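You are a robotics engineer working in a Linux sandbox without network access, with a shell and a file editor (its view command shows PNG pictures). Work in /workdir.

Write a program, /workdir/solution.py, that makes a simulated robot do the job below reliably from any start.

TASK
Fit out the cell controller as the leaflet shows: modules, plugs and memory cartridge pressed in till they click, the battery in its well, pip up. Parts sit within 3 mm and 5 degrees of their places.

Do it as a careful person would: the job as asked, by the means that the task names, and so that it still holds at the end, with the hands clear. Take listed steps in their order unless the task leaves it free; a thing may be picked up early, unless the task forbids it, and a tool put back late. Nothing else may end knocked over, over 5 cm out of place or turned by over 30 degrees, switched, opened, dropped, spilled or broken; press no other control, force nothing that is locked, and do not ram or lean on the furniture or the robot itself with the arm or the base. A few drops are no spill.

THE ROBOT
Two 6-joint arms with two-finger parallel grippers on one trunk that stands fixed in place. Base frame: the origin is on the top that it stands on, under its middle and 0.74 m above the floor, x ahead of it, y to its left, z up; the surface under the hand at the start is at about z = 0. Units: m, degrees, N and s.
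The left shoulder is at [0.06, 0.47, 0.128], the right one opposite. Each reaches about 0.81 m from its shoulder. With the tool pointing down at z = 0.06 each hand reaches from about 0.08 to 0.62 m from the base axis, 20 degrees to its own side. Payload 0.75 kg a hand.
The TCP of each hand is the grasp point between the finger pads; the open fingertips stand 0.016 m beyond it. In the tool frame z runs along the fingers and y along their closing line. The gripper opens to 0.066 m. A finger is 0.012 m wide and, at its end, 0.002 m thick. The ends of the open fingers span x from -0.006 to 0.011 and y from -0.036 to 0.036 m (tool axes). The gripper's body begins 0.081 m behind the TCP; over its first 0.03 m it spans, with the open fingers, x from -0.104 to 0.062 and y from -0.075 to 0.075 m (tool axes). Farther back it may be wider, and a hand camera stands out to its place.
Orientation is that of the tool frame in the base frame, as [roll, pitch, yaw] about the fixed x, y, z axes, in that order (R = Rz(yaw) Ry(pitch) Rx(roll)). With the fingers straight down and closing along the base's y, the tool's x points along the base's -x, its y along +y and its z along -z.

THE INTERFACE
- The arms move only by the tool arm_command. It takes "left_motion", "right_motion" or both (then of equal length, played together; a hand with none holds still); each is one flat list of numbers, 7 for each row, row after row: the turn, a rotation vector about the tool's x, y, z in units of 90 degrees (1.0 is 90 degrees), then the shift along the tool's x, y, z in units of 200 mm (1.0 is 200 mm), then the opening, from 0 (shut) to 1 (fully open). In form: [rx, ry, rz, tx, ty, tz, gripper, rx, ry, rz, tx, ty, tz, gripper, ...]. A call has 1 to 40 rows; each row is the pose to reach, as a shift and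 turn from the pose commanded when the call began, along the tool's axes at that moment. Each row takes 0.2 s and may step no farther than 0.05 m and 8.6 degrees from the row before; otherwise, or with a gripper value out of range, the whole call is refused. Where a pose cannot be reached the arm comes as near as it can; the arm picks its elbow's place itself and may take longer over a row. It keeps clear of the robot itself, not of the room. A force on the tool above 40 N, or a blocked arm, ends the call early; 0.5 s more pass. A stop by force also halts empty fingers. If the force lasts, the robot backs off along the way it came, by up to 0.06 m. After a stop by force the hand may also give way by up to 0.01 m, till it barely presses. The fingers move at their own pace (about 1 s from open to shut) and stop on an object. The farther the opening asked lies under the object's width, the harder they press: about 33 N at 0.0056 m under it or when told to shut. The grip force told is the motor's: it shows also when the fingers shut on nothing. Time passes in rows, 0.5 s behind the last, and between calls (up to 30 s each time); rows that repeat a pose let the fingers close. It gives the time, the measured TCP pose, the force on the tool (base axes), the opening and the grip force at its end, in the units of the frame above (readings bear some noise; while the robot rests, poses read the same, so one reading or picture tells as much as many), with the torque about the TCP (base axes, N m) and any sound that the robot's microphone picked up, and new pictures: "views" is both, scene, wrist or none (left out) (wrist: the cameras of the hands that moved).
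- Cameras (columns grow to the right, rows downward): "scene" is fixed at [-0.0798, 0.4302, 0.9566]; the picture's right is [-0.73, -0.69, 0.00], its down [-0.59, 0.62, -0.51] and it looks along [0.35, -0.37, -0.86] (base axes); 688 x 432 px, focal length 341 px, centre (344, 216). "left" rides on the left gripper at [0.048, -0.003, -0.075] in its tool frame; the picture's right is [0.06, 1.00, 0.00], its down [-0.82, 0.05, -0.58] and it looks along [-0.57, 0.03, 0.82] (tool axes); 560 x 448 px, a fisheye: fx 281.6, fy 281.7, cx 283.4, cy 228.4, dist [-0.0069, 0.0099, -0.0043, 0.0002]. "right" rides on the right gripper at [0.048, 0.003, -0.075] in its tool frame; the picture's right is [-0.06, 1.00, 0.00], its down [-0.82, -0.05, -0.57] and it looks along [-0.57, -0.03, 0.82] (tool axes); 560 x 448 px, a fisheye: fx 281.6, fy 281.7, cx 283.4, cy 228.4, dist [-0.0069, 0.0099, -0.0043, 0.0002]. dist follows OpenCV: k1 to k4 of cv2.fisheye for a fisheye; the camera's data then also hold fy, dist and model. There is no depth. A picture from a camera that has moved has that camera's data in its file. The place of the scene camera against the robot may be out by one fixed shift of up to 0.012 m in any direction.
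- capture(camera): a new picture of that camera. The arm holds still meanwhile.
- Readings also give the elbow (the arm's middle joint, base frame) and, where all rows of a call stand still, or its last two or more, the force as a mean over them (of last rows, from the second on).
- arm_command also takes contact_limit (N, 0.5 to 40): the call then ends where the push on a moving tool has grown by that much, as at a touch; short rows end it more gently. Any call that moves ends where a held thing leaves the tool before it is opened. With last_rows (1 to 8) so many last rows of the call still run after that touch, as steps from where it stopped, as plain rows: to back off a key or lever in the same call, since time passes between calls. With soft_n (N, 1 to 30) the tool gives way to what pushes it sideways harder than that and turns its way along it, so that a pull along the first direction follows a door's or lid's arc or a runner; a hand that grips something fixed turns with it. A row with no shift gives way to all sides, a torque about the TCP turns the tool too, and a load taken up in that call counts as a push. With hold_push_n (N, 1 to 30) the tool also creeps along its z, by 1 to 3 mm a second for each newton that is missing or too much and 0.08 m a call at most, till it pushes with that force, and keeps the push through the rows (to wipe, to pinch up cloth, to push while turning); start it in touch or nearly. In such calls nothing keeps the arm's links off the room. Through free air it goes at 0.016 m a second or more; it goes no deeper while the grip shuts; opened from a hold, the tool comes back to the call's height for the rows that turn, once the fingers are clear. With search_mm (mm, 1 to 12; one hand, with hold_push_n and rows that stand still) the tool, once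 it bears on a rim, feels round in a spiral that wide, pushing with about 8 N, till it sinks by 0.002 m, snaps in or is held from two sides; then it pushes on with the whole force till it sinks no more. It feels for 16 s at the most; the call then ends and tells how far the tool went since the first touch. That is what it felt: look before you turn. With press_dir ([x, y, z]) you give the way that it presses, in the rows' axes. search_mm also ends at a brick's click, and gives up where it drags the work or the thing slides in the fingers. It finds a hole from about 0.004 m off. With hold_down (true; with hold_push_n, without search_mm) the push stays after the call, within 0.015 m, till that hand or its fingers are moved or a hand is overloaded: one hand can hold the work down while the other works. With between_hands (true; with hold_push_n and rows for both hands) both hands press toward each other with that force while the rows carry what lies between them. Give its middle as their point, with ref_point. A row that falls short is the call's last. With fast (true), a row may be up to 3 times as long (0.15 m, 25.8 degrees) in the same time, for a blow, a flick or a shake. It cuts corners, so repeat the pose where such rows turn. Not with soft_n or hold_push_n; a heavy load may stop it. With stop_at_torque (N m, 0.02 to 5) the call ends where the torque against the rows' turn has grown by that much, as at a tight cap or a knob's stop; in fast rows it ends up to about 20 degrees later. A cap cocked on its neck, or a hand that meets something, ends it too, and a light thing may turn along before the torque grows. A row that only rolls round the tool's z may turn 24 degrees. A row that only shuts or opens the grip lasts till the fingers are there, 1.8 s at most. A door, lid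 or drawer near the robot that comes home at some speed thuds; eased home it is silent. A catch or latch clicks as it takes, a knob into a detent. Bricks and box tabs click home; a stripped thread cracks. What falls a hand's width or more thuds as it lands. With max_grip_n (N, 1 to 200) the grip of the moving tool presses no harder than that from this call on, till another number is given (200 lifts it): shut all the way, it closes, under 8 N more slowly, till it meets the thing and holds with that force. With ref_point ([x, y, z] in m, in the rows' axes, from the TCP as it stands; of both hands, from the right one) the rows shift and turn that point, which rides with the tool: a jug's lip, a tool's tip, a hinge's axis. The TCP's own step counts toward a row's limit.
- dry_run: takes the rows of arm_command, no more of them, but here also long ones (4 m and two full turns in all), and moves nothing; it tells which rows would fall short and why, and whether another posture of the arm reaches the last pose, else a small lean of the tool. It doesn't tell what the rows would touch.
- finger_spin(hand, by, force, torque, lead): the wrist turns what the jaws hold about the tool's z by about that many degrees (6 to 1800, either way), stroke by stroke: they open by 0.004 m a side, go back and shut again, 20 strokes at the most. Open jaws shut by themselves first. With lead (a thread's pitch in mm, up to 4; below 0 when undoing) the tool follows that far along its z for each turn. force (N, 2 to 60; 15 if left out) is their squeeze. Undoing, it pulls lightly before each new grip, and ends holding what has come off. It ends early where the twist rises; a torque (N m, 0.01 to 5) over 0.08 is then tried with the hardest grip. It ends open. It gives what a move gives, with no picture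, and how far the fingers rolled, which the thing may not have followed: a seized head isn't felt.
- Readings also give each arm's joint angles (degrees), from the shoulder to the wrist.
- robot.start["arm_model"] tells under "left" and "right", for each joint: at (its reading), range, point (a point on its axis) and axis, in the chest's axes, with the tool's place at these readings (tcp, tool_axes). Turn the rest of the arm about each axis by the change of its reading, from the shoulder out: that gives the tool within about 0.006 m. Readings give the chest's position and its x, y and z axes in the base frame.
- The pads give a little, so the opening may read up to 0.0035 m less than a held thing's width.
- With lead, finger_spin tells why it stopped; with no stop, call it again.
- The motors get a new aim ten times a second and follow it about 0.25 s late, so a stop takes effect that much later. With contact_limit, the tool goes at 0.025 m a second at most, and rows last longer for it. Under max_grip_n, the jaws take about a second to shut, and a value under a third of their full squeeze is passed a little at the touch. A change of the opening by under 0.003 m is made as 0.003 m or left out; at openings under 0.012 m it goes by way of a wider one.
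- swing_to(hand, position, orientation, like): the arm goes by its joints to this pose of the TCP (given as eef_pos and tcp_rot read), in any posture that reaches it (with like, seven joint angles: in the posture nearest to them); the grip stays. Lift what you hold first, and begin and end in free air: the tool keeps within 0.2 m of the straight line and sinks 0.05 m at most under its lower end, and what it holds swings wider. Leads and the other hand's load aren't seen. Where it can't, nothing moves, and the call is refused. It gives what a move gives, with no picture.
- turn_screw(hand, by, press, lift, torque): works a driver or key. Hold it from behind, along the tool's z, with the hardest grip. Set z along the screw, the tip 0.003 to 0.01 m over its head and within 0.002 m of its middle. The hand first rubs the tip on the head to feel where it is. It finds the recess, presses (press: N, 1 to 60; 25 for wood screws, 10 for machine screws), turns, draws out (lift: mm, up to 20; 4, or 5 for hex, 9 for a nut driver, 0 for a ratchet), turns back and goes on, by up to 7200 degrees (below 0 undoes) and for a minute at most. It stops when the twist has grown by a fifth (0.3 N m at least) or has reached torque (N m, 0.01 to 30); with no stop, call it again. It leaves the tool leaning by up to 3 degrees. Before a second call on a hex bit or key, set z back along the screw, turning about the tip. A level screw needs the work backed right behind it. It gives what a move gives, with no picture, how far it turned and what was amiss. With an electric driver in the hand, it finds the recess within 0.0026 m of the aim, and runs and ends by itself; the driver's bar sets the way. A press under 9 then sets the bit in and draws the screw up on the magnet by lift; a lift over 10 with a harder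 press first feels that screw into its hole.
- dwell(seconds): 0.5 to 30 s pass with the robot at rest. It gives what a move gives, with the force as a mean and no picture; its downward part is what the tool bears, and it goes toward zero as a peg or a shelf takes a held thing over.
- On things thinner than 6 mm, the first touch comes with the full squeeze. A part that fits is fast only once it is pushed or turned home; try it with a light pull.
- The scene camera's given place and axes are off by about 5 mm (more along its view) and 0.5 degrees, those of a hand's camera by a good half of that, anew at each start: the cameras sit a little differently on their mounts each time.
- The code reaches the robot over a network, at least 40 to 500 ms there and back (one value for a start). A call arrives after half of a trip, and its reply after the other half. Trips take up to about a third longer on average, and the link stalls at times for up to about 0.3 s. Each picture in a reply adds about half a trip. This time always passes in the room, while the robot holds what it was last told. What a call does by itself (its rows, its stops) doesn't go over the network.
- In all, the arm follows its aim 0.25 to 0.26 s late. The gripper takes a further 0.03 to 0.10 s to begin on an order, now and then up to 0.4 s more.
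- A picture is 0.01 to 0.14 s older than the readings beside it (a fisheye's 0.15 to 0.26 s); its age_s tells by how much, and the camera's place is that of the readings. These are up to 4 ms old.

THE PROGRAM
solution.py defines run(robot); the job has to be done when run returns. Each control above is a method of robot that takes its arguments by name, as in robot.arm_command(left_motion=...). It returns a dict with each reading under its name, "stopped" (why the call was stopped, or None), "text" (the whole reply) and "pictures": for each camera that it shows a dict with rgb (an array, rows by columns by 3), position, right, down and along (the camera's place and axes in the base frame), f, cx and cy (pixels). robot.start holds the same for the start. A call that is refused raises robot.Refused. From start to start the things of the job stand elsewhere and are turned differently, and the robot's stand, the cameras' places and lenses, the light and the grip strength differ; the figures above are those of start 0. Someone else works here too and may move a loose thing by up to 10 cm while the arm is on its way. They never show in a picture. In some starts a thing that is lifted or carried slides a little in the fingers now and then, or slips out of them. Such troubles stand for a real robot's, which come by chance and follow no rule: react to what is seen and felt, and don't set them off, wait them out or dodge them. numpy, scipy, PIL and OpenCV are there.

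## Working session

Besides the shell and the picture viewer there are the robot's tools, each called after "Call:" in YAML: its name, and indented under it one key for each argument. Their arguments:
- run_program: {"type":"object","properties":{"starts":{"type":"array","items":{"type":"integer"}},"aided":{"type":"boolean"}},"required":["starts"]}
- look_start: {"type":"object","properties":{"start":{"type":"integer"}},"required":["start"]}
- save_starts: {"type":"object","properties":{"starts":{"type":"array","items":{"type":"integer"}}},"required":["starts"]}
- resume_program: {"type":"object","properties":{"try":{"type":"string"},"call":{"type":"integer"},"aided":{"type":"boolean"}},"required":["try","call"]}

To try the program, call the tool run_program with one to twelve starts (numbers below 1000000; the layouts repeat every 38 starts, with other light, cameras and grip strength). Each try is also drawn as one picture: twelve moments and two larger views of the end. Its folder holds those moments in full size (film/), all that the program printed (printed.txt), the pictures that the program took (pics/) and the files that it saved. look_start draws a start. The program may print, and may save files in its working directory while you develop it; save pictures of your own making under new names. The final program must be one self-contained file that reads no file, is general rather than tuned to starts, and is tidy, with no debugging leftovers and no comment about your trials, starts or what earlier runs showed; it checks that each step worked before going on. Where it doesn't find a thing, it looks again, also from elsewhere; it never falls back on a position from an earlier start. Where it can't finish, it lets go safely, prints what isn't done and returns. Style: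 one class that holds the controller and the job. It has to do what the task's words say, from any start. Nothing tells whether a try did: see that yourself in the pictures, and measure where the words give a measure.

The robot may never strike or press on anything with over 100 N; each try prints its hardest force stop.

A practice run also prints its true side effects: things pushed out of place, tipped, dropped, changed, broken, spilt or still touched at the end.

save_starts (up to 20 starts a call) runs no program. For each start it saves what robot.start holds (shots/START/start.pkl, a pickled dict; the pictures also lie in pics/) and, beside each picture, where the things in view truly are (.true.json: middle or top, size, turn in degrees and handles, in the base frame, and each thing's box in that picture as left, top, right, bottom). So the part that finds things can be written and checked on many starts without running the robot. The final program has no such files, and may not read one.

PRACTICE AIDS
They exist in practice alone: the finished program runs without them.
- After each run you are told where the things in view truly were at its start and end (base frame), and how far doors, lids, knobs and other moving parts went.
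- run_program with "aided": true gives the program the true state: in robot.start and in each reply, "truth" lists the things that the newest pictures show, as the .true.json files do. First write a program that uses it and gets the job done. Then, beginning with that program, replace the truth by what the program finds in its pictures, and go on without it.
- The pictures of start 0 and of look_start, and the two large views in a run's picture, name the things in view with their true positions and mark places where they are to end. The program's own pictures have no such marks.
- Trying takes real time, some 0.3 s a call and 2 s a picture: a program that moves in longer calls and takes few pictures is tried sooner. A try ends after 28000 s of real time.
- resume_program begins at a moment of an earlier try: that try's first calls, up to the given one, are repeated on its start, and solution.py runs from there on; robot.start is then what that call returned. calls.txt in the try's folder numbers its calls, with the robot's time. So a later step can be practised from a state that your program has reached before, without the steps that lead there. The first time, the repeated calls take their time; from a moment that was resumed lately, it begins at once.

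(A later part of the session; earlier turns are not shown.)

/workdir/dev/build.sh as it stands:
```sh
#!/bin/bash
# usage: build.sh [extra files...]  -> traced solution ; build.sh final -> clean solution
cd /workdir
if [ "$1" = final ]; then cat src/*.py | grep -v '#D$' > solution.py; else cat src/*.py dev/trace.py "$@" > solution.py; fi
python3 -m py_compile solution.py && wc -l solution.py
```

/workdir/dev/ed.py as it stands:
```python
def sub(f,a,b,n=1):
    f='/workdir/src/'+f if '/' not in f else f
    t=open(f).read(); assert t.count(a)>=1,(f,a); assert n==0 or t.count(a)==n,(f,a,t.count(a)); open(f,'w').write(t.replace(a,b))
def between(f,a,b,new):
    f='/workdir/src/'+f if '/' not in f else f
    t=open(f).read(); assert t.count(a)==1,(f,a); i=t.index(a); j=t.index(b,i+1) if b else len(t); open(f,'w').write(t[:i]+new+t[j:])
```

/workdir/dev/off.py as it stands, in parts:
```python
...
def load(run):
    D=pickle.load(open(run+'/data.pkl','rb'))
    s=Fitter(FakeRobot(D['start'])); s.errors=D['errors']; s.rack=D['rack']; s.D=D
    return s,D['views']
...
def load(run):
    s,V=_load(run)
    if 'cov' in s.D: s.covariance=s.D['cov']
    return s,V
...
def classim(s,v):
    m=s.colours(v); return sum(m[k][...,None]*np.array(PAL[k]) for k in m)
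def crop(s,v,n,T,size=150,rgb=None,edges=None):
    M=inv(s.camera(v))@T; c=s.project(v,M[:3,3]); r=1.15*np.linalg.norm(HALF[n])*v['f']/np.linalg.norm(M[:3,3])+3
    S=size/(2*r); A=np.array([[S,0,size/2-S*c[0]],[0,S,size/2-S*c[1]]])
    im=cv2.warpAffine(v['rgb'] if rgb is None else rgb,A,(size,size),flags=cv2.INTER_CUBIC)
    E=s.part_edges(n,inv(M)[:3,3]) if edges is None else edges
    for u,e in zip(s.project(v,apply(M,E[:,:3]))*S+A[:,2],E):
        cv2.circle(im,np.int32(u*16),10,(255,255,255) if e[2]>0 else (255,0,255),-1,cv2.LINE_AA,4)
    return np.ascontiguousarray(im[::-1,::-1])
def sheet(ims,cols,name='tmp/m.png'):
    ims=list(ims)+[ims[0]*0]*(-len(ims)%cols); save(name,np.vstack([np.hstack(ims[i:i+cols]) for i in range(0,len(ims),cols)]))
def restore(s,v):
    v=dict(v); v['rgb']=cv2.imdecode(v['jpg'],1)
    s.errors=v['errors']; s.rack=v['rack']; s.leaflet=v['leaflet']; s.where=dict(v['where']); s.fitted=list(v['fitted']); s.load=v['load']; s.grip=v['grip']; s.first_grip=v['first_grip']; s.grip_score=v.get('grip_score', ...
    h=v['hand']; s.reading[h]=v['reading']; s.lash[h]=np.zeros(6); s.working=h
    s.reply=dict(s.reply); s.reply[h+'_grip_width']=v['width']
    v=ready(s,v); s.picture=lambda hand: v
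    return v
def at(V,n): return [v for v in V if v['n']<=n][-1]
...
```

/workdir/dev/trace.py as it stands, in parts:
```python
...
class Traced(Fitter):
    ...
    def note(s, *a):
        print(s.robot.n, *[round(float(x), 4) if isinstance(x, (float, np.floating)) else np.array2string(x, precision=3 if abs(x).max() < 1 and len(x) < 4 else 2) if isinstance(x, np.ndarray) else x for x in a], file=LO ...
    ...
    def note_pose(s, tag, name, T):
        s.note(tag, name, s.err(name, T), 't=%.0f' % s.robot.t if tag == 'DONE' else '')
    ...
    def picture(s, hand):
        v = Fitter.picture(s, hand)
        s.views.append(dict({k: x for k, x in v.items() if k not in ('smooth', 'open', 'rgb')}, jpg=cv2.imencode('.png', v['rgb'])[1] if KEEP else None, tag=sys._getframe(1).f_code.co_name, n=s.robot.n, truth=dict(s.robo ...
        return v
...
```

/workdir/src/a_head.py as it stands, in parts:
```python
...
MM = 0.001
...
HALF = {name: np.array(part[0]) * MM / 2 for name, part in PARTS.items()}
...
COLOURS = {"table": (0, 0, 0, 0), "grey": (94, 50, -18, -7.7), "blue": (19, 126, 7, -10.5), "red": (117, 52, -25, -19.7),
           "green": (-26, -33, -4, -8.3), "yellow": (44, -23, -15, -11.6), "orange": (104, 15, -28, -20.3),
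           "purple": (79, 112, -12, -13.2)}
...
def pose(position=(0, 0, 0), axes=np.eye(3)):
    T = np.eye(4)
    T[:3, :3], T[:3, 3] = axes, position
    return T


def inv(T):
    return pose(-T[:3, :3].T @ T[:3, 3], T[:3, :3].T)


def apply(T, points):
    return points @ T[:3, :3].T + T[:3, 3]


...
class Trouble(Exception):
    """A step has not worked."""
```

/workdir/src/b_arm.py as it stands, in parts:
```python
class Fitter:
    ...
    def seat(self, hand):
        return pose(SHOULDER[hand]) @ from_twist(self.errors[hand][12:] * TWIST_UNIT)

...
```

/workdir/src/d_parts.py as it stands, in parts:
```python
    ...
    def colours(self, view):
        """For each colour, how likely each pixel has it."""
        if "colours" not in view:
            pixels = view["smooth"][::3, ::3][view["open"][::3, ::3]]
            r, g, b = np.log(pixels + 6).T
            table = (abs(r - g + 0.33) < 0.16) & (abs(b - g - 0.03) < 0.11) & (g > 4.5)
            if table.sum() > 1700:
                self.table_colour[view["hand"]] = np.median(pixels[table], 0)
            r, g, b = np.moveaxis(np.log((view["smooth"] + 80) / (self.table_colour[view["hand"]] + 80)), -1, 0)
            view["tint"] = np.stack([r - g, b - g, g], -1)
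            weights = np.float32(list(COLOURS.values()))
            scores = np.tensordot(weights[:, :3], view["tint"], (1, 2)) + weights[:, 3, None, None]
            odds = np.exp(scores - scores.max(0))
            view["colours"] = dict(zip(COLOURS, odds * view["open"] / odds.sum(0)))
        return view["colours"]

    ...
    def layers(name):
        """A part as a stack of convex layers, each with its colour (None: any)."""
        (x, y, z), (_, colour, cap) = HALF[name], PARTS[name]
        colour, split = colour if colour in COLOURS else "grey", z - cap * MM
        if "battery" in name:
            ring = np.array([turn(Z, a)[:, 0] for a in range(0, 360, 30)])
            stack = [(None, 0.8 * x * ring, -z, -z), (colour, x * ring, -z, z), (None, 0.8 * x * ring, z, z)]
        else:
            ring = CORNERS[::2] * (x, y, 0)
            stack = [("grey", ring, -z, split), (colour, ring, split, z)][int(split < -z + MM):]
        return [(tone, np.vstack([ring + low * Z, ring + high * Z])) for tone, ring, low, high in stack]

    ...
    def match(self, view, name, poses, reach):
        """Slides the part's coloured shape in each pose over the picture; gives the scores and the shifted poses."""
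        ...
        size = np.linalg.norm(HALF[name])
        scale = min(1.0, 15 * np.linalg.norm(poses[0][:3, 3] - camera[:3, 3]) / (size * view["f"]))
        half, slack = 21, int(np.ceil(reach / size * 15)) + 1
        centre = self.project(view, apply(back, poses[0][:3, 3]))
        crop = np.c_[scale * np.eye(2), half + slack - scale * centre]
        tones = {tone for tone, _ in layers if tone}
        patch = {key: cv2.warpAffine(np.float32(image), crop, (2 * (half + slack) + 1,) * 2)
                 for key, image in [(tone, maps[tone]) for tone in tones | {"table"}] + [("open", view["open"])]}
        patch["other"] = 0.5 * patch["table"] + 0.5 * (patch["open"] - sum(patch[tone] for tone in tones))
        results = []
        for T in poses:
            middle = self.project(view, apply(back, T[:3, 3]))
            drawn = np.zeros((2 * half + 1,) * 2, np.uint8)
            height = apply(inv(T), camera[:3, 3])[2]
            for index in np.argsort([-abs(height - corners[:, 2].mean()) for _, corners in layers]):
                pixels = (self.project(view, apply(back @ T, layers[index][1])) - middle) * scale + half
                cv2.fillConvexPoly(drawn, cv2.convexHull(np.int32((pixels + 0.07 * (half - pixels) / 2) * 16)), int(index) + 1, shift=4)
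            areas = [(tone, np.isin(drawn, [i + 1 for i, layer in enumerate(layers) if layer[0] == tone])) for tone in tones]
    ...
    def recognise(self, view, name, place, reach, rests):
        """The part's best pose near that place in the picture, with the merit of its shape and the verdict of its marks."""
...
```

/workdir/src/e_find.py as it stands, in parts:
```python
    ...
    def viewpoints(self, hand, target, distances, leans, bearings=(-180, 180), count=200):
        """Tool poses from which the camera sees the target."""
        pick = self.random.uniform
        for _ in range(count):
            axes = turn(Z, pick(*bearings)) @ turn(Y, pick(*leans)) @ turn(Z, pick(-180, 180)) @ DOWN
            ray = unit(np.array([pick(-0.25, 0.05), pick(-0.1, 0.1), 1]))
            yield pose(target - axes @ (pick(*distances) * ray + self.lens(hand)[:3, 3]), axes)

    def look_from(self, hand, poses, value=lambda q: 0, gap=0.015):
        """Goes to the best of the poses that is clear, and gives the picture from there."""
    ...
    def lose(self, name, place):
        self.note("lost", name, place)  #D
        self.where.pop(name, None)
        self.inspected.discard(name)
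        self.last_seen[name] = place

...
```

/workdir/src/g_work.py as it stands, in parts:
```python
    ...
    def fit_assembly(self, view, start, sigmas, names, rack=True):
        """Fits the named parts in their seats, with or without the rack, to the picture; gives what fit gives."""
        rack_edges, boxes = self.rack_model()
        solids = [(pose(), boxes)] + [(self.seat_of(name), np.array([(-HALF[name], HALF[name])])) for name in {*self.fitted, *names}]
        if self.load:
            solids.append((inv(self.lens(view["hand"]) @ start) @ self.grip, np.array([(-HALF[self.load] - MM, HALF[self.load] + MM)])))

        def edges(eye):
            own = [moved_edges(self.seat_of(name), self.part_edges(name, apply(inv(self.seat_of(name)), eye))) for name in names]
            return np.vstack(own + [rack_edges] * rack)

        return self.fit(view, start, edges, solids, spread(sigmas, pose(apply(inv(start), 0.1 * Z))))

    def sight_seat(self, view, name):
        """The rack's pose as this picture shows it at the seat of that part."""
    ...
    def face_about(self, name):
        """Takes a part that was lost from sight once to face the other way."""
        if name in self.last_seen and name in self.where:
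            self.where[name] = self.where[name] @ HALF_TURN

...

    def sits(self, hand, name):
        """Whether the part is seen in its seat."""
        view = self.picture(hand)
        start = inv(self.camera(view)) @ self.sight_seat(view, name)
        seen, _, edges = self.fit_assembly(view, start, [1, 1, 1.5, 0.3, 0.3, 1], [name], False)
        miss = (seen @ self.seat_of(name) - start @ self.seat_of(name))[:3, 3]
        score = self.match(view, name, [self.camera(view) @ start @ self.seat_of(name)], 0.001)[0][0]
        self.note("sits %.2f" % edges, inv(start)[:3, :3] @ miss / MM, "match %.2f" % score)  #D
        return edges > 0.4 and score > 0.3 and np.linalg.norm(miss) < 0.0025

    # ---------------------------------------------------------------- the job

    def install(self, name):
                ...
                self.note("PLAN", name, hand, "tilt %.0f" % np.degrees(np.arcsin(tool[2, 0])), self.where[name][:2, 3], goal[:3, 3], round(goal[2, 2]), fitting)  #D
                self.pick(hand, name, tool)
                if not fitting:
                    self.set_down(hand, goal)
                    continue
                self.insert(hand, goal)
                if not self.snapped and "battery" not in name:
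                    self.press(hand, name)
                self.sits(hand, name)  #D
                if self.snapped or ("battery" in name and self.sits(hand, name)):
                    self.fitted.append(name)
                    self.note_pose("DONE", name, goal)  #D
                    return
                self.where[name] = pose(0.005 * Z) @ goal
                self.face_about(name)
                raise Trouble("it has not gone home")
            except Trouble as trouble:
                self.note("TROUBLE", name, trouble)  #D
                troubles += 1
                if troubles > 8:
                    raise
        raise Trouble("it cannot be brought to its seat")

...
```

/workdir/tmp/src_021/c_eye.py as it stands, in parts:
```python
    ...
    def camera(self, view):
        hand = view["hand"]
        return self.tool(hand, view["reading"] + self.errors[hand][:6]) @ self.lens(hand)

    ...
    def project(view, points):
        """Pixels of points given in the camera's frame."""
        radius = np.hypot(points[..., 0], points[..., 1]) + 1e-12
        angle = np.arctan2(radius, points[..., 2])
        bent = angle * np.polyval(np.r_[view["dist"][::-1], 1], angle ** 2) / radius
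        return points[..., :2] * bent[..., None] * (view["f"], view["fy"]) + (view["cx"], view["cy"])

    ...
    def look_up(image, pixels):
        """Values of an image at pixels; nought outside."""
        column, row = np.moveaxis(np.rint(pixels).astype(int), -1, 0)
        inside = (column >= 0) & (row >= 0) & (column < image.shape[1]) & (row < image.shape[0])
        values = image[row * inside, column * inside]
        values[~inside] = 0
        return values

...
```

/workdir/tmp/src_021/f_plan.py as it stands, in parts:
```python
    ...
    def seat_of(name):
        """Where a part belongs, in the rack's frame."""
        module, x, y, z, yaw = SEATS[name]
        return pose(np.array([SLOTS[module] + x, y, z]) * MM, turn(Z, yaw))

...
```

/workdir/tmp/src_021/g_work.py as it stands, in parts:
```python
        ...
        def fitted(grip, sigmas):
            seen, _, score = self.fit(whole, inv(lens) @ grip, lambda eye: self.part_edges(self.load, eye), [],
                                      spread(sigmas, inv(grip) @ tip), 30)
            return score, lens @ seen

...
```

View /workdir/tmp/m.png

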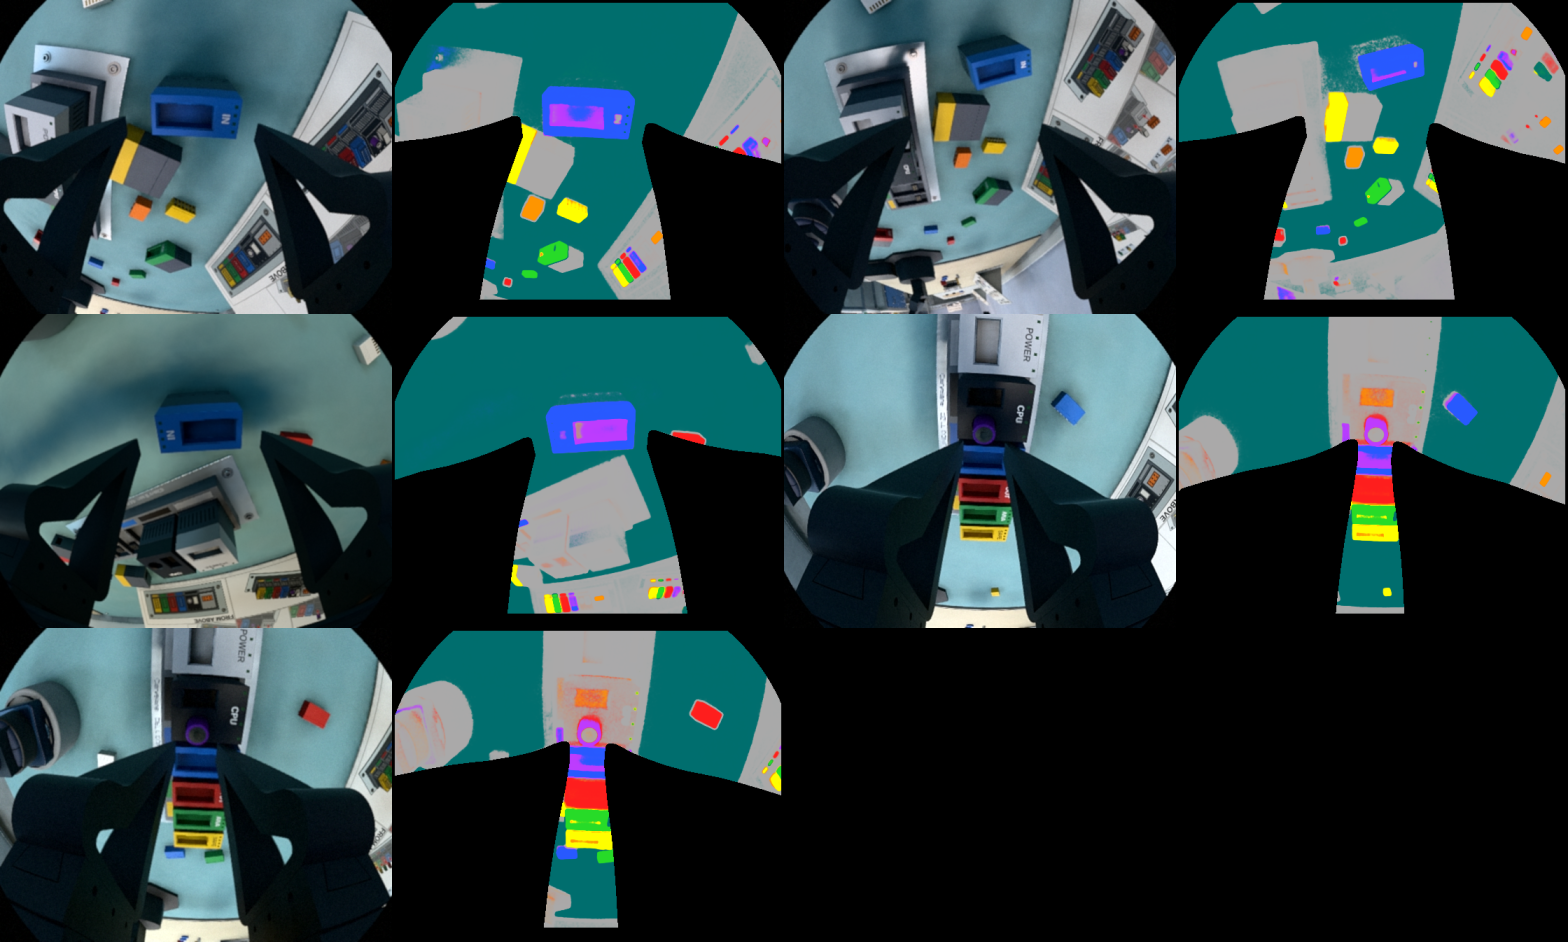

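```bash
cd /workdir && cat > dev/y1.py <<'EOF'
exec(open('dev/off.py').read())
ims=[]
for r,ns in (('022_start43',(151,163,167)),('022_start39',(223,226,228,237))):
    s,V=load('runs/'+r)
    for n in ns:
        v=restore(s,at(V,n)); c=classim(s,v); name='input module'; T=s.where[name]
        eye=apply(inv(T),s.camera(v)[:3,3]); p=np.array([[np.sign(eye[0])*13,0,-8],[np.sign(eye[0])*23,0,-29]])*MM
        px=s.project(v,apply(inv(s.camera(v))@T,p))
        print(r,n,s.table_colour[v['hand']].round(),s.look_up(v['smooth'],px).round().tolist(),s.look_up(v['tint'],px).round(2).tolist())
        ims+=[crop(s,v,name,T,220,rgb=np.uint8(x),edges=np.zeros((0,12))) for x in (v['rgb'],c)]
sheet(ims,6)
EOF
export OMP_NUM_THREADS=1 OPENBLAS_NUM_THREADS=1; python3 dev/y1.py; cat dev/x3.py
```

```text
022_start43 151 [ 96. 134. 144.] [[9.0, 40.0, 51.0], [14.0, 55.0, 68.0]] [[-0.10000000149011612, 0.03999999910593033, -0.5799999833106995], [-0.1599999964237213, 0.05000000074505806, -0.46000000834465027]]
022_start43 163 [105. 143. 152.] [[7.0, 33.0, 44.0], [26.0, 62.0, 72.0]] [[-0.07999999821186066, 0.05000000074505806, -0.6800000071525574], [-0.10000000149011612, 0.029999999329447746, -0.44999998807907104]]
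022_start43 167 [100. 137. 145.] [[3.0, 26.0, 37.0], [38.0, 75.0, 85.0]] [[-0.05999999865889549, 0.05999999865889549, -0.7099999785423279], [-0.09000000357627869, 0.019999999552965164, -0.33000001311302185]]
022_start39 223 [105. 142. 138.] [[23.0, 48.0, 49.0], [82.0, 110.0, 104.0]] [[-0.029999999329447746, 0.029999999329447746, -0.550000011920929], [0.029999999329447746, -0.009999999776482582, -0.1599999964237213]]
022_start39 226 [ 93. 126. 122.] [[6.0, 36.0, 46.0], [15.0, 55.0, 65.0]] [[-0.11999999731779099, 0.10000000149011612, -0.5799999833106995], [-0.18000000715255737, 0.09000000357627869, -0.41999998688697815]]
022_start39 228 [108. 141. 136.] [[25.0, 47.0, 47.0], [93.0, 117.0, 109.0]] [[-0.029999999329447746, 0.019999999552965164, -0.550000011920929], [0.03999999910593033, -0.019999999552965164, -0.11999999731779099]]
022_start39 237 [108. 144. 138.] [[4.0, 32.0, 42.0], [50.0, 82.0, 85.0]] [[-0.10999999940395355, 0.10999999940395355, -0.6899999976158142], [-0.05000000074505806, 0.05000000074505806, -0.3199999928474426]]
import sys; RUNS=sys.argv[1:]; sys.argv=sys.argv[:1]
exec(open('dev/x1.py').read())
for run in RUNS:
    s,V=load('runs/'+run); TR=start_truth(V); clues=[]; sought=doubt=list(PARTS); where={}; w=''
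    for k,v0 in enumerate(survey_views(s,V)):
        v=restore(s,v0); s.where=where
        clues+=s.spot(v,doubt,False); doubt=s.weigh(clues,sought); where=s.where
        bad=[n for n,T in where.items() if np.linalg.norm(TR[n]['centre']-T[:3,3])>0.016]
        w+=' %d/%d%s'%(len(s.missing()),len(doubt),'!'*len(bad))
    print(run,w,bad,doubt,'br',[round(float(s.brightness(v,'memory cartridge',where['memory cartridge'])),2)][:0])
```

View /workdir/tmp/m.png

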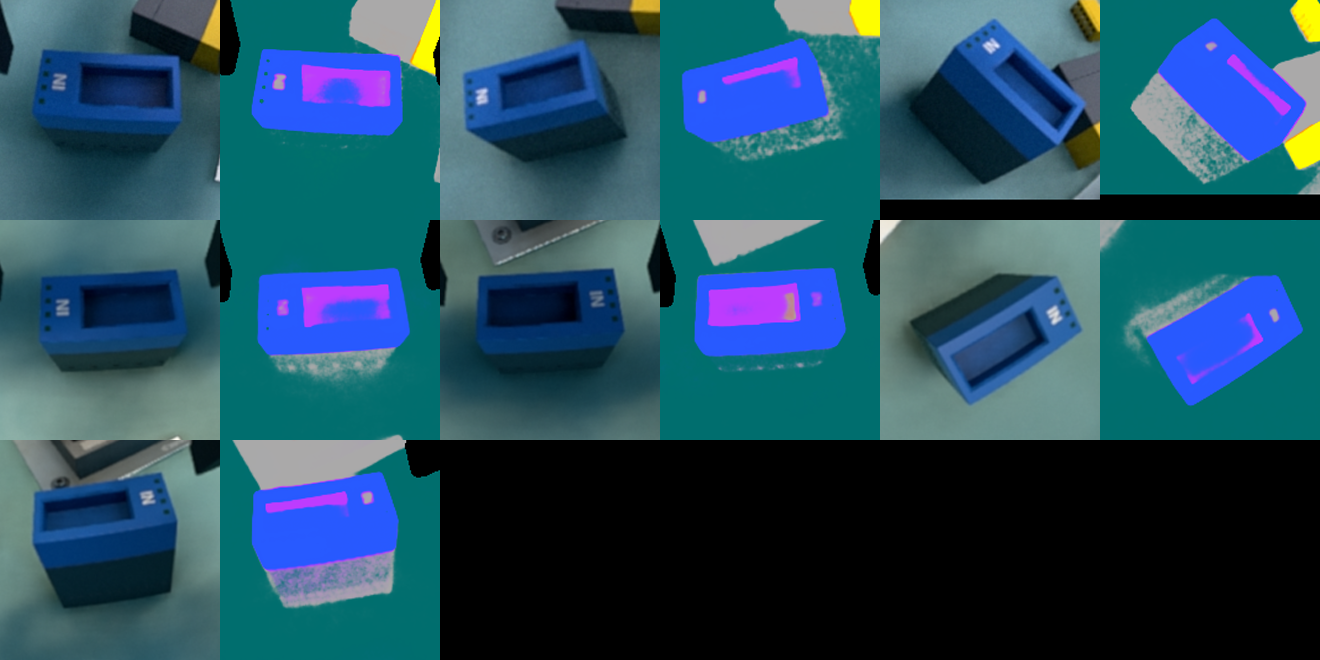

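```bash
cd /workdir && cat > tmp/e.py <<'EOF'
exec(open('/workdir/dev/ed.py').read())
sub('d_parts.py','''            view["colours"] = dict(zip(COLOURS, odds * view["open"] / odds.sum(0)))
''','''            maps = view["colours"] = dict(zip(COLOURS, odds * view["open"] / odds.sum(0)))
            maps["dim"] = maps["grey"] + maps["table"] * np.clip(-1.2 - 3.5 * g, 0, 0.8)  # grey, in light from the table
''')
sub('d_parts.py','''            stack = [("grey", ring, -z, split),''','''            stack = [("grey" if colour == "grey" else "dim", ring, -z, split),''')
sub('d_parts.py','''        patch["other"] = 0.5 * patch["table"] + 0.5 * (patch["open"] - sum(patch[tone] for tone in tones))
''','''        patch["other"] = (patch["table"] + np.maximum(patch["table"], patch["open"] - sum(patch[tone] for tone in tones))) / 2
''')
sub('g_work.py','''        solids = [(pose(), boxes)] + [(self.seat_of(name), np.array([(-HALF[name], HALF[name])])) for name in {*self.fitted, *names}]
''','''        solids = [(pose(), boxes)] + [(self.seat_of(name), np.array([(-HALF[name], HALF[name])]))
                                      for name in {*self.fitted, *names} if "battery" not in name]
''')
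EOF
python3 tmp/e.py; cat > dev/y2.py <<'EOF'
exec(open('dev/off.py').read())
for r,ns in (('022_start43',(151,163,167,172,174,181,183)),('022_start39',(223,226,228,237))):
    s,V=load('runs/'+r)
    for n in ns:
        v=restore(s,at(V,n)); name='input module'; T=s.where[name]
        print(n,'%.2f'%s.match(v,name,[T],0.012)[0][0],np.round(s.recognise(v,name,T[:3,3],0.02,('upright',))[1:],2),end=' | ')
for r,n in (('022_start46',351),('022_start60',319)):
    s,V=load('runs/'+r); s.loud=1; v=restore(s,at(V,n)); print(s.sits(v['hand'],'backup battery'))
EOF
export OMP_NUM_THREADS=1 OPENBLAS_NUM_THREADS=1; python3 dev/y2.py & python3 dev/x3.py $(cd runs; ls -d 021*); wait; grep -h "TROUBLE\|SLID\|DONE\|sunk\|lost" runs/022_start46/log.txt runs/022_start60/log.txt | cut -c1-110 | head -90
```

```text
151 0.48 [1.27 4.2 ] | 163 0.65 [1.46 4.42] | 167 0.66 [1.52 7.25] | 172 0.54 [1.37 4.3 ] | 174 0.61 [1.38 6.09] | 181 0.43 [1.2 3. ] | 183 0.44 [1.29 3.68] | 223 0.58 [1.28 4.4 ] | 226 0.47 [1.09 4.46] | 228 0.62 [1.43 4.46] | 237 0.54 [1.25 7.36] | seat 0.75 [ 0.371  1.19  -0.785 -0.248  0.073  0.04 ]
sits 0.65 [-0.748 -0.237  0.659] match 0.37
True
seat 0.68 [-0.111  0.813 -0.92  -0.363 -0.123  0.015]
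sits 0.66 [-0.477 -0.637  0.431] match 0.37
True
021_start41  7/8 4/5 2/3 1/2 1/2 0/1 0/1 0/1 0/1 0/0 0/0 0/0 0/0 0/0 [] [] br []
021_start42  9/9 7/7 2/2 1/1 1/1 0/0 0/0 0/0 0/0 0/0 0/0 0/0 0/0 0/0 [] [] br []
021_start50  7/7 5/5 5/5 2/2 1/2 1/1 1/1 0/0 0/0 0/0 0/0 0/0 0/0 0/0 [] [] br []
021_start54  7/7 4/4 4/4 2/2 2/2 1/1 1/1 0/0 [] [] br []
021_start59  7/7 6/6 5/5 1/1 1/1 1/1 0/0 0/0 0/0 0/0 0/0 0/0 0/0 0/0 [] [] br []
021_start70  8/9 4/4 3/3 1/1 1/1 1/1 0/0 0/0 0/0 0/0 0/0 0/0 0/0 0/0 [] [] br []
021_start73  7/8 7/8 1/3 1/3 1/3 0/2 0/2 0/2 0/2 0/2 0/2 0/2 0/2 0/2 [] ['backup battery', 'red terminal plug'] br []
021_start91  8/8 3/3 2/2 1/1 1/1 0/0 0/0 0/0 0/0 0/0 0/0 0/0 0/0 0/0 [] [] br []
72 TROUBLE power module it does not lie as it did
76 lost power module [0.451 0.458 0.022]
111 sunk 2.4 [-0.7, 0.3, 8.9]
123 DONE power module err [0.1 0.6 0.2] tilt 0/1 t=271
155 sunk 3.1 [-0.9, 0.0, 8.0]
166 DONE processor module err [0.3 0.6 0.2] tilt 0/0 t=362
200 sunk 2.8 [1.2, -1.1, 8.2]
213 DONE input module err [ 0.5 -0.4  0.2] tilt 0/0 t=467
247 sunk 2.9 [1.6, 2.4, 7.0]
260 DONE output module err [0.6 0.6 0.2] tilt 0/0 t=576
284 sunk 3.0 [1.7, 1.9, 8.1]
294 DONE analogue module err [0.7 0.6 0.2] tilt 0/1 t=645
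316 sunk 2.6 [0.1, 0.9, 7.6]
328 DONE safety module err [ 0.8 -0.4  0.2] tilt 0/0 t=712
352 TROUBLE backup battery it has not gone home
410 TROUBLE backup battery it does not go in
424 lost backup battery [0.237 0.054 0.08 ]
424 TROUBLE backup battery it cannot be made out
502 TROUBLE backup battery not found: backup battery
579 TROUBLE backup battery not found: backup battery
657 TROUBLE backup battery not found: backup battery
735 TROUBLE backup battery not found: backup battery
812 TROUBLE backup battery not found: backup battery
890 TROUBLE backup battery not found: backup battery
76 sunk 2.3 [1.4, 0.1, 6.1]
87 DONE power module err [-3.8 -3.   0.2] tilt 0/0 t=208
113 sunk 2.5 [0.7, 0.9, 5.2]
124 DONE processor module err [-3.9 -3.   0.2] tilt 0/0 t=294
149 sunk 2.2 [-0.1, 0.0, 5.0]
160 DONE input module err [-4.  -3.   0.2] tilt 0/1 t=368
166 lost output module [ 0.277 -0.436  0.013]
166 TROUBLE output module something has been moved
191 sunk 2.8 [0.1, 0.4, 7.5]
204 DONE output module err [-4.1 -2.   0.2] tilt 0/0 t=456
236 sunk 3.3 [1.0, 1.8, 6.9]
248 DONE analogue module err [-4.2 -2.   0.2] tilt 0/0 t=545
267 grip 0.45 0.19 SLID [-0.   0.1 10.2] err [-2.6 -1.4  0.6] tilt 2/2
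283 sunk 2.9 [1.1, 0.1, 8.2]
296 DONE safety module err [-4.3 -2.   0.2] tilt 0/0 t=638
320 TROUBLE backup battery it has not gone home
335 grip 0.45 0.06 SLID [-1.   0.1 30.4] err [ -2.7  -1.5 -11.7] tilt 19/0
335 TROUBLE backup battery it has slid in the fingers
355 lost backup battery [0.183 0.003 0.08 ]
355 TROUBLE backup battery it cannot be made out
433 TROUBLE backup battery not found: backup battery
510 TROUBLE backup battery not found: backup battery
588 TROUBLE backup battery not found: backup battery
666 TROUBLE backup battery not found: backup battery
744 TROUBLE backup battery not found: backup battery
821 TROUBLE backup battery not found: backup battery
```

```bash
cd /workdir && cat > tmp/e.py <<'EOF'
exec(open('/workdir/dev/ed.py').read())
between('g_work.py','    def sits(self','    # ---------------------------------------------------------------- the job','''    def sits(self, view, name):
        """Whether the picture shows the part in its seat."""
        start = inv(self.camera(view)) @ self.sight_seat(view, name)
        seen, _, edges = self.fit_assembly(view, start, [1, 1, 1.5, 0.3, 0.3, 1], [name], False)
        miss = (seen @ self.seat_of(name) - start @ self.seat_of(name))[:3, 3]
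        score = self.match(view, name, [self.camera(view) @ start @ self.seat_of(name)], 0.001)[0][0]
        self.note("sits %.2f" % edges, inv(start)[:3, :3] @ miss / MM, "match %.2f" % score)  #D
        return edges > 0.5 and np.linalg.norm(miss) < 0.0022 and (score > 0.25 or "battery" not in name)

    def seen_seated(self, hand, name):
        """Whether the part is seen in its seat, from here or else from elsewhere."""
        target = (self.rack @ self.seat_of(name))[:3, 3]
        views = (self.look_from(hand, self.viewpoints(hand, target, (0.14, 0.18), (10, 40))) if count else self.picture(hand)
                 for count in range(4))
        return any(self.sits(view, name) for view in views if view)

''')
between('g_work.py','                self.sits(hand, name)  #D','            except Trouble as trouble:','''                self.sits(self.picture(hand), name)  #D
                if self.snapped or self.seen_seated(hand, name):
                    self.fitted.append(name)
                    self.note_pose("DONE", name, goal)  #D
                    return
                self.where[name] = pose(0.005 * Z) @ goal
                self.face_about(name)
                if "battery" in name:
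                    self.tumbled.add(name)
                    self.lose(name, goal[:3, 3])
                raise Trouble("it has not gone home")
''')
sub('g_work.py','''                troubles += 1
''','''                troubles += 5 if "not found" in str(trouble) else 1
''')
EOF
python3 tmp/e.py; dev/build.sh; cat > dev/sm.sh <<'EOF'
#!/bin/bash
# short summary of runs with that prefix
cd /workdir/runs
for d in $1*; do echo "== $d: $(grep -c DONE $d/log.txt) done, $(grep -c PLAN $d/log.txt) grips, sunk $(grep -h ' sunk ' $d/log.txt | awk '{printf "%s ",$3}') $(tail -1 $d/log.txt)"; grep -h "TROUBLE\|SLID\|lost\|Error\|!!" $d/log.txt | grep -v "heard: snap" | cut -c1-${2:-130} | head -${3:-25}; done
EOF
chmod +x dev/sm.sh
```

```text
1684 solution.py
```

Call:
run_program:
  starts: [39,43,46,60]
  aided: true

```text
start 39: the program ran to its end; ended at 1445 s after 613 calls; force stops 0; side effects: none; picture: runs/023_start39/film.png
truly, at the start (base frame, m): backup battery middle [0.118, 0.17, 0.013], turned -84.0 degrees; power module middle [0.35, 0.156, 0.022], turned -74.0 degrees; processor module middle [0.43, 0.332, 0.022], turned -140.0 degrees; input module middle [0.284, 0.252, 0.013], turned 108.0 degrees; output module middle [0.287, -0.261, 0.013], turned 150.0 degrees; analogue module middle [0.407, -0.375, 0.013], turned 20.0 degrees; safety module middle [0.401, -0.189, 0.013], turned 74.0 degrees; blue terminal plug middle [0.393, -0.273, 0.007], turned 173.0 degrees; red terminal plug middle [0.253, 0.133, 0.007], turned 151.0 degrees; green terminal plug middle [0.124, -0.351, 0.007], turned -166.0 degrees; yellow terminal plug middle [0.329, -0.464, 0.007], turned -9.0 degrees; orange supply plug middle [0.358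, 0.282, 0.007], turned 57.0 degrees; memory cartridge middle [0.183, 0.244, 0.006], turned 109.0 degrees; leaflet middle [0.569, -0.033, 0.133], turned -92.0 degrees
truly, at the end (base frame, m): backup battery middle [0.288, -0.042, 0.075], turned -112.0 degrees; power module middle [0.295, 0.016, 0.041], turned -90.0 degrees; processor module middle [0.295, -0.032, 0.041], turned -90.0 degrees; input module middle [0.295, -0.073, 0.041], turned -90.0 degrees; output module middle [0.295, -0.104, 0.041], turned -90.0 degrees; analogue module middle [0.295, -0.135, 0.041], turned -90.0 degrees; safety module middle [0.295, -0.166, 0.041], turned -90.0 degrees; blue terminal plug middle [0.289, -0.073, 0.072], turned -90.0 degrees; red terminal plug middle [0.289, -0.104, 0.072], turned -90.0 degrees; green terminal plug middle [0.289, -0.135, 0.072], turned -90.0 degrees; yellow terminal plug middle [0.289, -0.166, 0.072], turned -89.0 degrees; orange supply plug middle [0.287, 0.017, 0.072], turned -90.0 degrees; memory cartridge middle [0.288, -0.022, 0.075], turned -90.0 degrees
All parts are fitted.

start 43: the program ran to its end; ended at 1339 s after 617 calls; force stops 0; side effects: none; picture: runs/023_start43/film.png
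truly, at the start (base frame, m): backup battery middle [0.088, 0.287, 0.013], turned -122.0 degrees; power module middle [0.281, 0.18, 0.022], turned -28.0 degrees; processor module middle [0.414, 0.406, 0.022], turned -83.0 degrees; input module middle [0.235, 0.362, 0.013], turned -105.0 degrees; output module middle [0.034, -0.214, 0.013], turned -109.0 degrees; analogue module middle [0.295, -0.104, 0.013], turned -23.0 degrees; safety module middle [0.229, 0.079, 0.013], turned 161.0 degrees; blue terminal plug middle [0.158, -0.229, 0.007], turned 76.0 degrees; red terminal plug middle [0.201, -0.334, 0.007], turned -5.0 degrees; green terminal plug middle [0.252, -0.23, 0.007], turned 122.0 degrees; yellow terminal plug middle [0.283, 0.017, 0.007], turned -106.0 degrees; orange supply plug middle [0.235, 0.002, 0.007], turned -102.0 degrees; memory cartridge middle [0.151, 0.222, 0.006], turned -64.0 degrees; leaflet middle [0.457, 0.083, 0.133], turned -88.0 degrees
truly, at the end (base frame, m): backup battery middle [0.138, 0.057, 0.075], turned -123.0 degrees; power module middle [0.145, 0.117, 0.041], turned -90.0 degrees; processor module middle [0.145, 0.068, 0.041], turned -90.0 degrees; input module middle [0.145, 0.028, 0.041], turned -90.0 degrees; output module middle [0.145, -0.004, 0.041], turned -90.0 degrees; analogue module middle [0.145, -0.035, 0.041], turned -90.0 degrees; safety module middle [0.145, -0.066, 0.041], turned -90.0 degrees; blue terminal plug middle [0.139, 0.028, 0.072], turned -91.0 degrees; red terminal plug middle [0.139, -0.004, 0.072], turned -90.0 degrees; green terminal plug middle [0.139, -0.035, 0.072], turned -90.0 degrees; yellow terminal plug middle [0.139, -0.066, 0.072], turned -90.0 degrees; orange supply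 plug middle [0.137, 0.116, 0.072], turned -90.0 degrees; memory cartridge middle [0.138, 0.078, 0.075], turned -89.0 degrees
All parts are fitted.

start 46: the program ran to its end; ended at 1348 s after 622 calls; force stops 0; side effects: none; picture: runs/023_start46/film.png
truly, at the start (base frame, m): backup battery middle [0.14, 0.181, 0.013], turned -172.0 degrees; power module middle [0.45, 0.458, 0.022], turned 26.0 degrees; processor module middle [0.375, 0.213, 0.022], turned -156.0 degrees; input module middle [0.41, 0.326, 0.013], turned 154.0 degrees; output module middle [0.11, -0.052, 0.013], turned -80.0 degrees; analogue module middle [0.211, -0.298, 0.013], turned -45.0 degrees; safety module middle [0.325, -0.248, 0.013], turned 163.0 degrees; blue terminal plug middle [0.328, 0.061, 0.007], turned 58.0 degrees; red terminal plug middle [0.379, -0.133, 0.007], turned -82.0 degrees; green terminal plug middle [0.377, -0.335, 0.007], turned -18.0 degrees; yellow terminal plug middle [0.297, -0.413, 0.007], turned 12.0 degrees; orange supply plug middle [0.081, 0.217, 0.007], turned -152.0 degrees; memory cartridge middle [0.167, 0.266, 0.006], turned 102.0 degrees; leaflet middle [0.556, 0.035, 0.133], turned -97.0 degrees
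truly, at the end (base frame, m): backup battery middle [0.238, 0.057, 0.075], turned -171.0 degrees; power module middle [0.245, 0.117, 0.041], turned -90.0 degrees; processor module middle [0.245, 0.068, 0.041], turned -90.0 degrees; input module middle [0.245, 0.028, 0.041], turned -90.0 degrees; output module middle [0.245, -0.003, 0.041], turned -90.0 degrees; analogue module middle [0.245, -0.034, 0.041], turned -90.0 degrees; safety module middle [0.245, -0.065, 0.041], turned -90.0 degrees; blue terminal plug middle [0.239, 0.027, 0.072], turned -90.0 degrees; red terminal plug middle [0.239, -0.003, 0.072], turned -90.0 degrees; green terminal plug middle [0.239, -0.035, 0.072], turned -90.0 degrees; yellow terminal plug middle [0.239, -0.065, 0.072], turned -90.0 degrees; orange supply plug middle [0.237, 0.117, 0.072], turned -90.0 degrees; memory cartridge middle [0.238, 0.077, 0.075], turned -90.0 degrees
All parts are fitted.

start 60: the program ran to its end; ended at 1341 s after 639 calls; force stops 1, the hardest at 41 N; side effects: none; picture: runs/023_start60/film.png
truly, at the start (base frame, m): backup battery middle [0.22, 0.25, 0.013], turned -176.0 degrees; power module middle [0.417, 0.236, 0.022], turned 16.0 degrees; processor module middle [0.039, 0.184, 0.022], turned 170.0 degrees; input module middle [0.252, 0.308, 0.013], turned 25.0 degrees; output module middle [0.281, -0.434, 0.013], turned 111.0 degrees; analogue module middle [0.331, -0.092, 0.013], turned -166.0 degrees; safety module middle [0.274, -0.304, 0.013], turned 44.0 degrees; blue terminal plug middle [0.162, -0.228, 0.007], turned 101.0 degrees; red terminal plug middle [0.316, 0.018, 0.007], turned 77.0 degrees; green terminal plug middle [0.23, -0.237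, 0.007], turned 106.0 degrees; yellow terminal plug middle [0.27, -0.191, 0.007], turned 63.0 degrees; orange supply plug middle [0.1, 0.264, 0.007], turned -78.0 degrees; memory cartridge middle [0.08, -0.06, 0.006], turned -100.0 degrees; leaflet middle [0.514, -0.087, 0.133], turned -86.0 degrees
truly, at the end (base frame, m): backup battery middle [0.188, 0.007, 0.075], turned -175.0 degrees; power module middle [0.195, 0.066, 0.041], turned -90.0 degrees; processor module middle [0.195, 0.017, 0.041], turned -90.0 degrees; input module middle [0.195, -0.023, 0.041], turned -90.0 degrees; output module middle [0.195, -0.053, 0.041], turned -90.0 degrees; analogue module middle [0.195, -0.085, 0.041], turned -90.0 degrees; safety module middle [0.195, -0.116, 0.041], turned -90.0 degrees; blue terminal plug middle [0.189, -0.023, 0.072], turned -90.0 degrees; red terminal plug middle [0.189, -0.053, 0.072], turned -90.0 degrees; green terminal plug middle [0.189, -0.085, 0.072], turned -90.0 degrees; yellow terminal plug middle [0.189, -0.116, 0.072], turned -90.0 degrees; orange supply plug middle [0.187, 0.067, 0.072], turned -90.0 degrees; memory cartridge middle [0.188, 0.027, 0.075], turned -91.0 degrees
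All parts are fitted.
```

```bash
cd /workdir; dev/sm.sh 023
```

```text
== 023_start39: 13 done, 32 grips, sunk 1.8 3.1 2.6 2.4 2.9 3.3 1.8 1.2 2.7 2.9 2.6 2.6  613 END t=1445 cpu=101
259 grip 0.41 0.22 SLID [ 2.2  0.4 25.2] err [-2.7 -4.5 -0.1] tilt 2/2
259 TROUBLE safety module it has slid in the fingers
262 grip 0.41 0.29 SLID [ 2.2  0.3 25.3] err [-4.5 -4.5 -0.5] tilt 2/1
580 grip 0.57 0.04 SLID [ 1.4  0.4 15.6] err [-5.  -4.2  0.4] tilt 7/1
== 023_start43: 13 done, 32 grips, sunk 0.9 3.5 1.9 2.4 2.8 3.2 2.7 3.1 1.7 2.6 2.0 2.2  617 END t=1339 cpu=91
== 023_start46: 13 done, 34 grips, sunk 2.5 2.5 2.3 1.7 2.6 2.4 2.9 3.4 1.9 0.8 2.4 1.7  622 END t=1347 cpu=91
130 lost blue terminal plug [0.328 0.062 0.007]
130 TROUBLE processor module something has been moved
== 023_start60: 13 done, 31 grips, sunk 1.9 2.4 2.6 0.8 1.0 3.0 3.1 1.8 3.0 2.7 1.7 2.7 2.6  639 END t=1341 cpu=111
211 grip 0.40 0.36 SLID [-0.1  0.7 33.5] err [ 4.1 -1.6  8.5] tilt 25/6
212 grip 0.40 0.01 SLID [-7.1  0.4 38.6] err [-3.5 12.6 -2.7] tilt 46/20
212 TROUBLE output module it has slid in the fingers
214 grip 0.41 0.33 SLID [-0.7  0.3 39.7] err [ 4.5 -1.   4. ] tilt 24/8
242    !! arm_command stops so far: 1, the hardest at 41 N | stopped in row 2 (right hand): the force on the tool passed its limit
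559 grip 0.49 0.08 SLID [ 2.7  0.2 16.7] err [-4.  -3.2 -0.5] tilt 8/1
```

View /workdir/runs/023_start60/film.png

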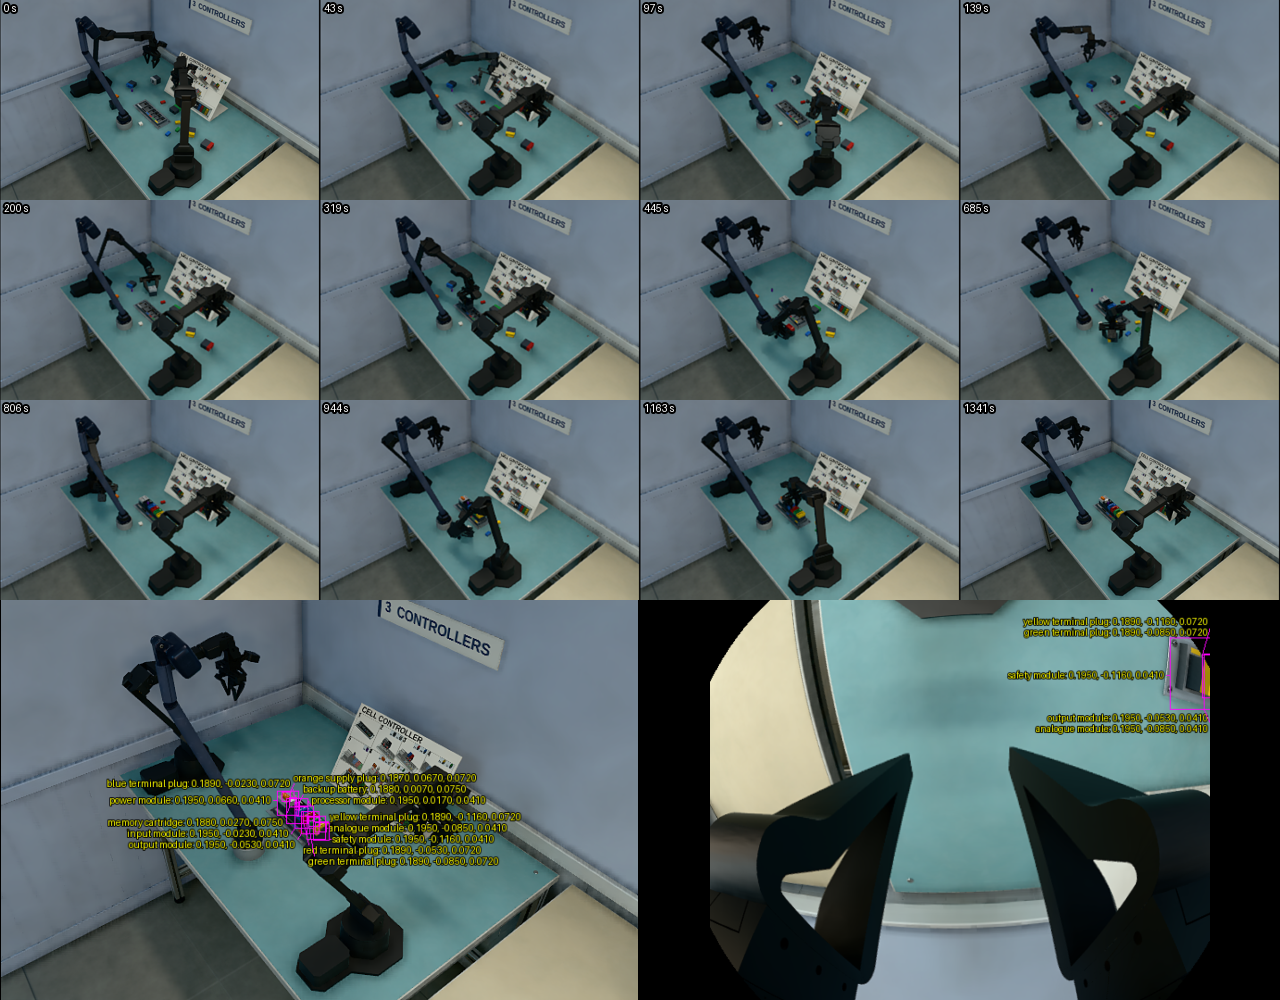

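```bash
cd /workdir && awk '$1>=204 && $1<=256' runs/023_start60/log.txt | cut -c1-150; grep -h "sits" runs/023*/log.txt | awk '{print $3}' | sort -n | tr '\n' ' '
```

```text
207 PLAN output module right tilt 0 [ 0.081 -0.158] [ 0.191 -0.056  0.041] 1 True
208 hover 0.71 0.84 output module err [-3.5 -3.   0. ] tilt 0/0 
208 lettering 1.94
209 down [-0.59  0.57  0.04 -0.24  0.05 -0.22]
210 shut 0.0512 0.052
210 closed 0.83 [-0.49   0.396 -0.057]
211 grip 0.40 0.36 SLID [-0.1  0.7 33.5] err [ 4.1 -1.6  8.5] tilt 25/6
212 grip 0.40 0.01 SLID [-7.1  0.4 38.6] err [-3.5 12.6 -2.7] tilt 46/20
212 TROUBLE output module it has slid in the fingers
214 grip 0.41 0.33 SLID [-0.7  0.3 39.7] err [ 4.5 -1.   4. ] tilt 24/8
215 set 25.482 [ -1.61   1.57 -27.78  -0.32   0.05  -0.17] lag 2.3
216 set 22.482 [ -2.98   1.83 -27.19  -0.51  -0.12  -0.16] lag 4.7
221 inspect 1.56 16.5 output module err [-4.3 -1.5 -0. ] tilt 0/0 
223 PLAN output module right tilt 0 [ 0.077 -0.159] [ 0.191 -0.056  0.041] 1 True
224 hover 0.73 0.83 output module err [-3.6 -1.4 -0. ] tilt 0/0 
224 lettering 2.03
225 down [-0.18  0.85  0.   -0.1   0.21 -0.03]
226 shut 0.0512 0.052
226 closed 0.83 [ 0.194  0.401 -0.007]
227 grip 0.85 0.00 [ 2.4  0.4 18.6] err [-3.8 -2.1 -1.6] tilt 0/0
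228 grip 0.75 -0.06 [ 2.5  0.4 21.2] err [-4.4 -2.3 -0.5] tilt 0/1
228 seat 0.72 [ 0.22 -0.74 -0.01 -0.51  0.19 -0.1 ]
228 miss [ 1.55 -0.41 47.17] [-0.2   2.51  5.64  0.84 -8.51 -0.57]
230 grip 0.49 0.19 [ 2.5  0.4 21.5] err [-3.6 -1.2 -0. ] tilt 0/0
230 seat 0.68 [-0.68 -0.11  0.52 -0.74  0.16 -0.03]
230 miss [-0.384  0.057 -0.834] [-0.27  0.01 -0.17  0.41  0.24 -0.56]
231 sunk 0.8 [1.4, 1.0, 13.6]
232 push 0 8.3 [1.9, -0.8, 18.7] False
233 push 4 8.3 [0.0, -1.0, 20.6] False
234 push 8 8.3 [1.3, -2.3, 19.5] False
235 push 12 8.3 [0.4, -0.6, 22.3] False
236 push 16 8.3 [0.3, -2.5, 22.5] False
237 push 20 8.3 [-1.6, -7.7, 25.1] False
238 push 24 8.3 [-1.9, -10.6, 30.6] False
239 push 28 8.3 [-2.0, -8.8, 30.2] False
240 push 32 8.2 [-3.0, -9.0, 34.7] False
241 push 36 5.2 [-1.1, -5.5, 37.9] False
242    !! arm_command stops so far: 1, the hardest at 41 N | stopped in row 2 (right hand): the force on the tool passed its limit at 41 N (the readin
245 grip 0.55 -0.13 [ 2.9  0.7 18.3] err [-3.9 -2.4 -0.1] tilt 0/3
245 seat 0.68 [-0.02 -0.12 -0.54 -0.65  0.05 -0.09]
245 miss [-0.78  0.07  5.15] [-0.31  0.21  0.74  0.42 -1.2  -1.1 ]
247 grip 0.52 -0.11 [ 2.9  0.7 18.3] err [-3.3 -1.6  0.9] tilt 1/4
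247 seat 0.68 [-0.6   0.36  0.59 -0.55  0.14  0.11]
247 miss [-0.78 -0.45 -1.01] [-0.06  0.1  -0.37 -0.05  0.35 -0.14]
248 grip 0.53 -0.10 [ 2.8  0.6 18.4] err [-4.  -1.9 -0.2] tilt 1/4
248 seat 0.66 [-0.34 -0.34 -0.24 -0.51  0.11 -0.14]
248 miss [ 0.18  0.37 -1.29] [ 0.04 -0.31  0.21 -0.06 -0.1   0.19]
249 sunk 1.0 [1.2, 2.7, 13.9]
250 push 0 8.5 [0.8, -1.0, 19.1] False
251 push 4 8.4 [1.4, -3.0, 17.5] False
252 push 8 8.4 [0.8, -2.2, 21.8] False
253 push 12 8.2 [-0.4, -4.0, 21.0] False
254 push 16 6.2 [2.1, 2.2, 18.5] False
255 push 20 5.9 [1.8, 1.1, 22.4] False
256 push 24 5.2 [2.0, 0.8, 25.1] False
0.53 0.56 0.56 0.56 0.57 0.60 0.62 0.63 0.63 0.63 0.65 0.67 0.67 0.68 0.68 0.68 0.69 0.69 0.69 0.71 0.71 0.72 0.72 0.72 0.72 0.73 0.74 0.74 0.74 0.75 0.75 0.75 0.75 0.76 0.77 0.77 0.78 0.78 0.78 0.78 0.78 0.79 0.79 0.79 0.80 0.80 0.80 0.81 0.81 0.81 0.82 0.83 0.85 0.90 0.90 0.93 
```

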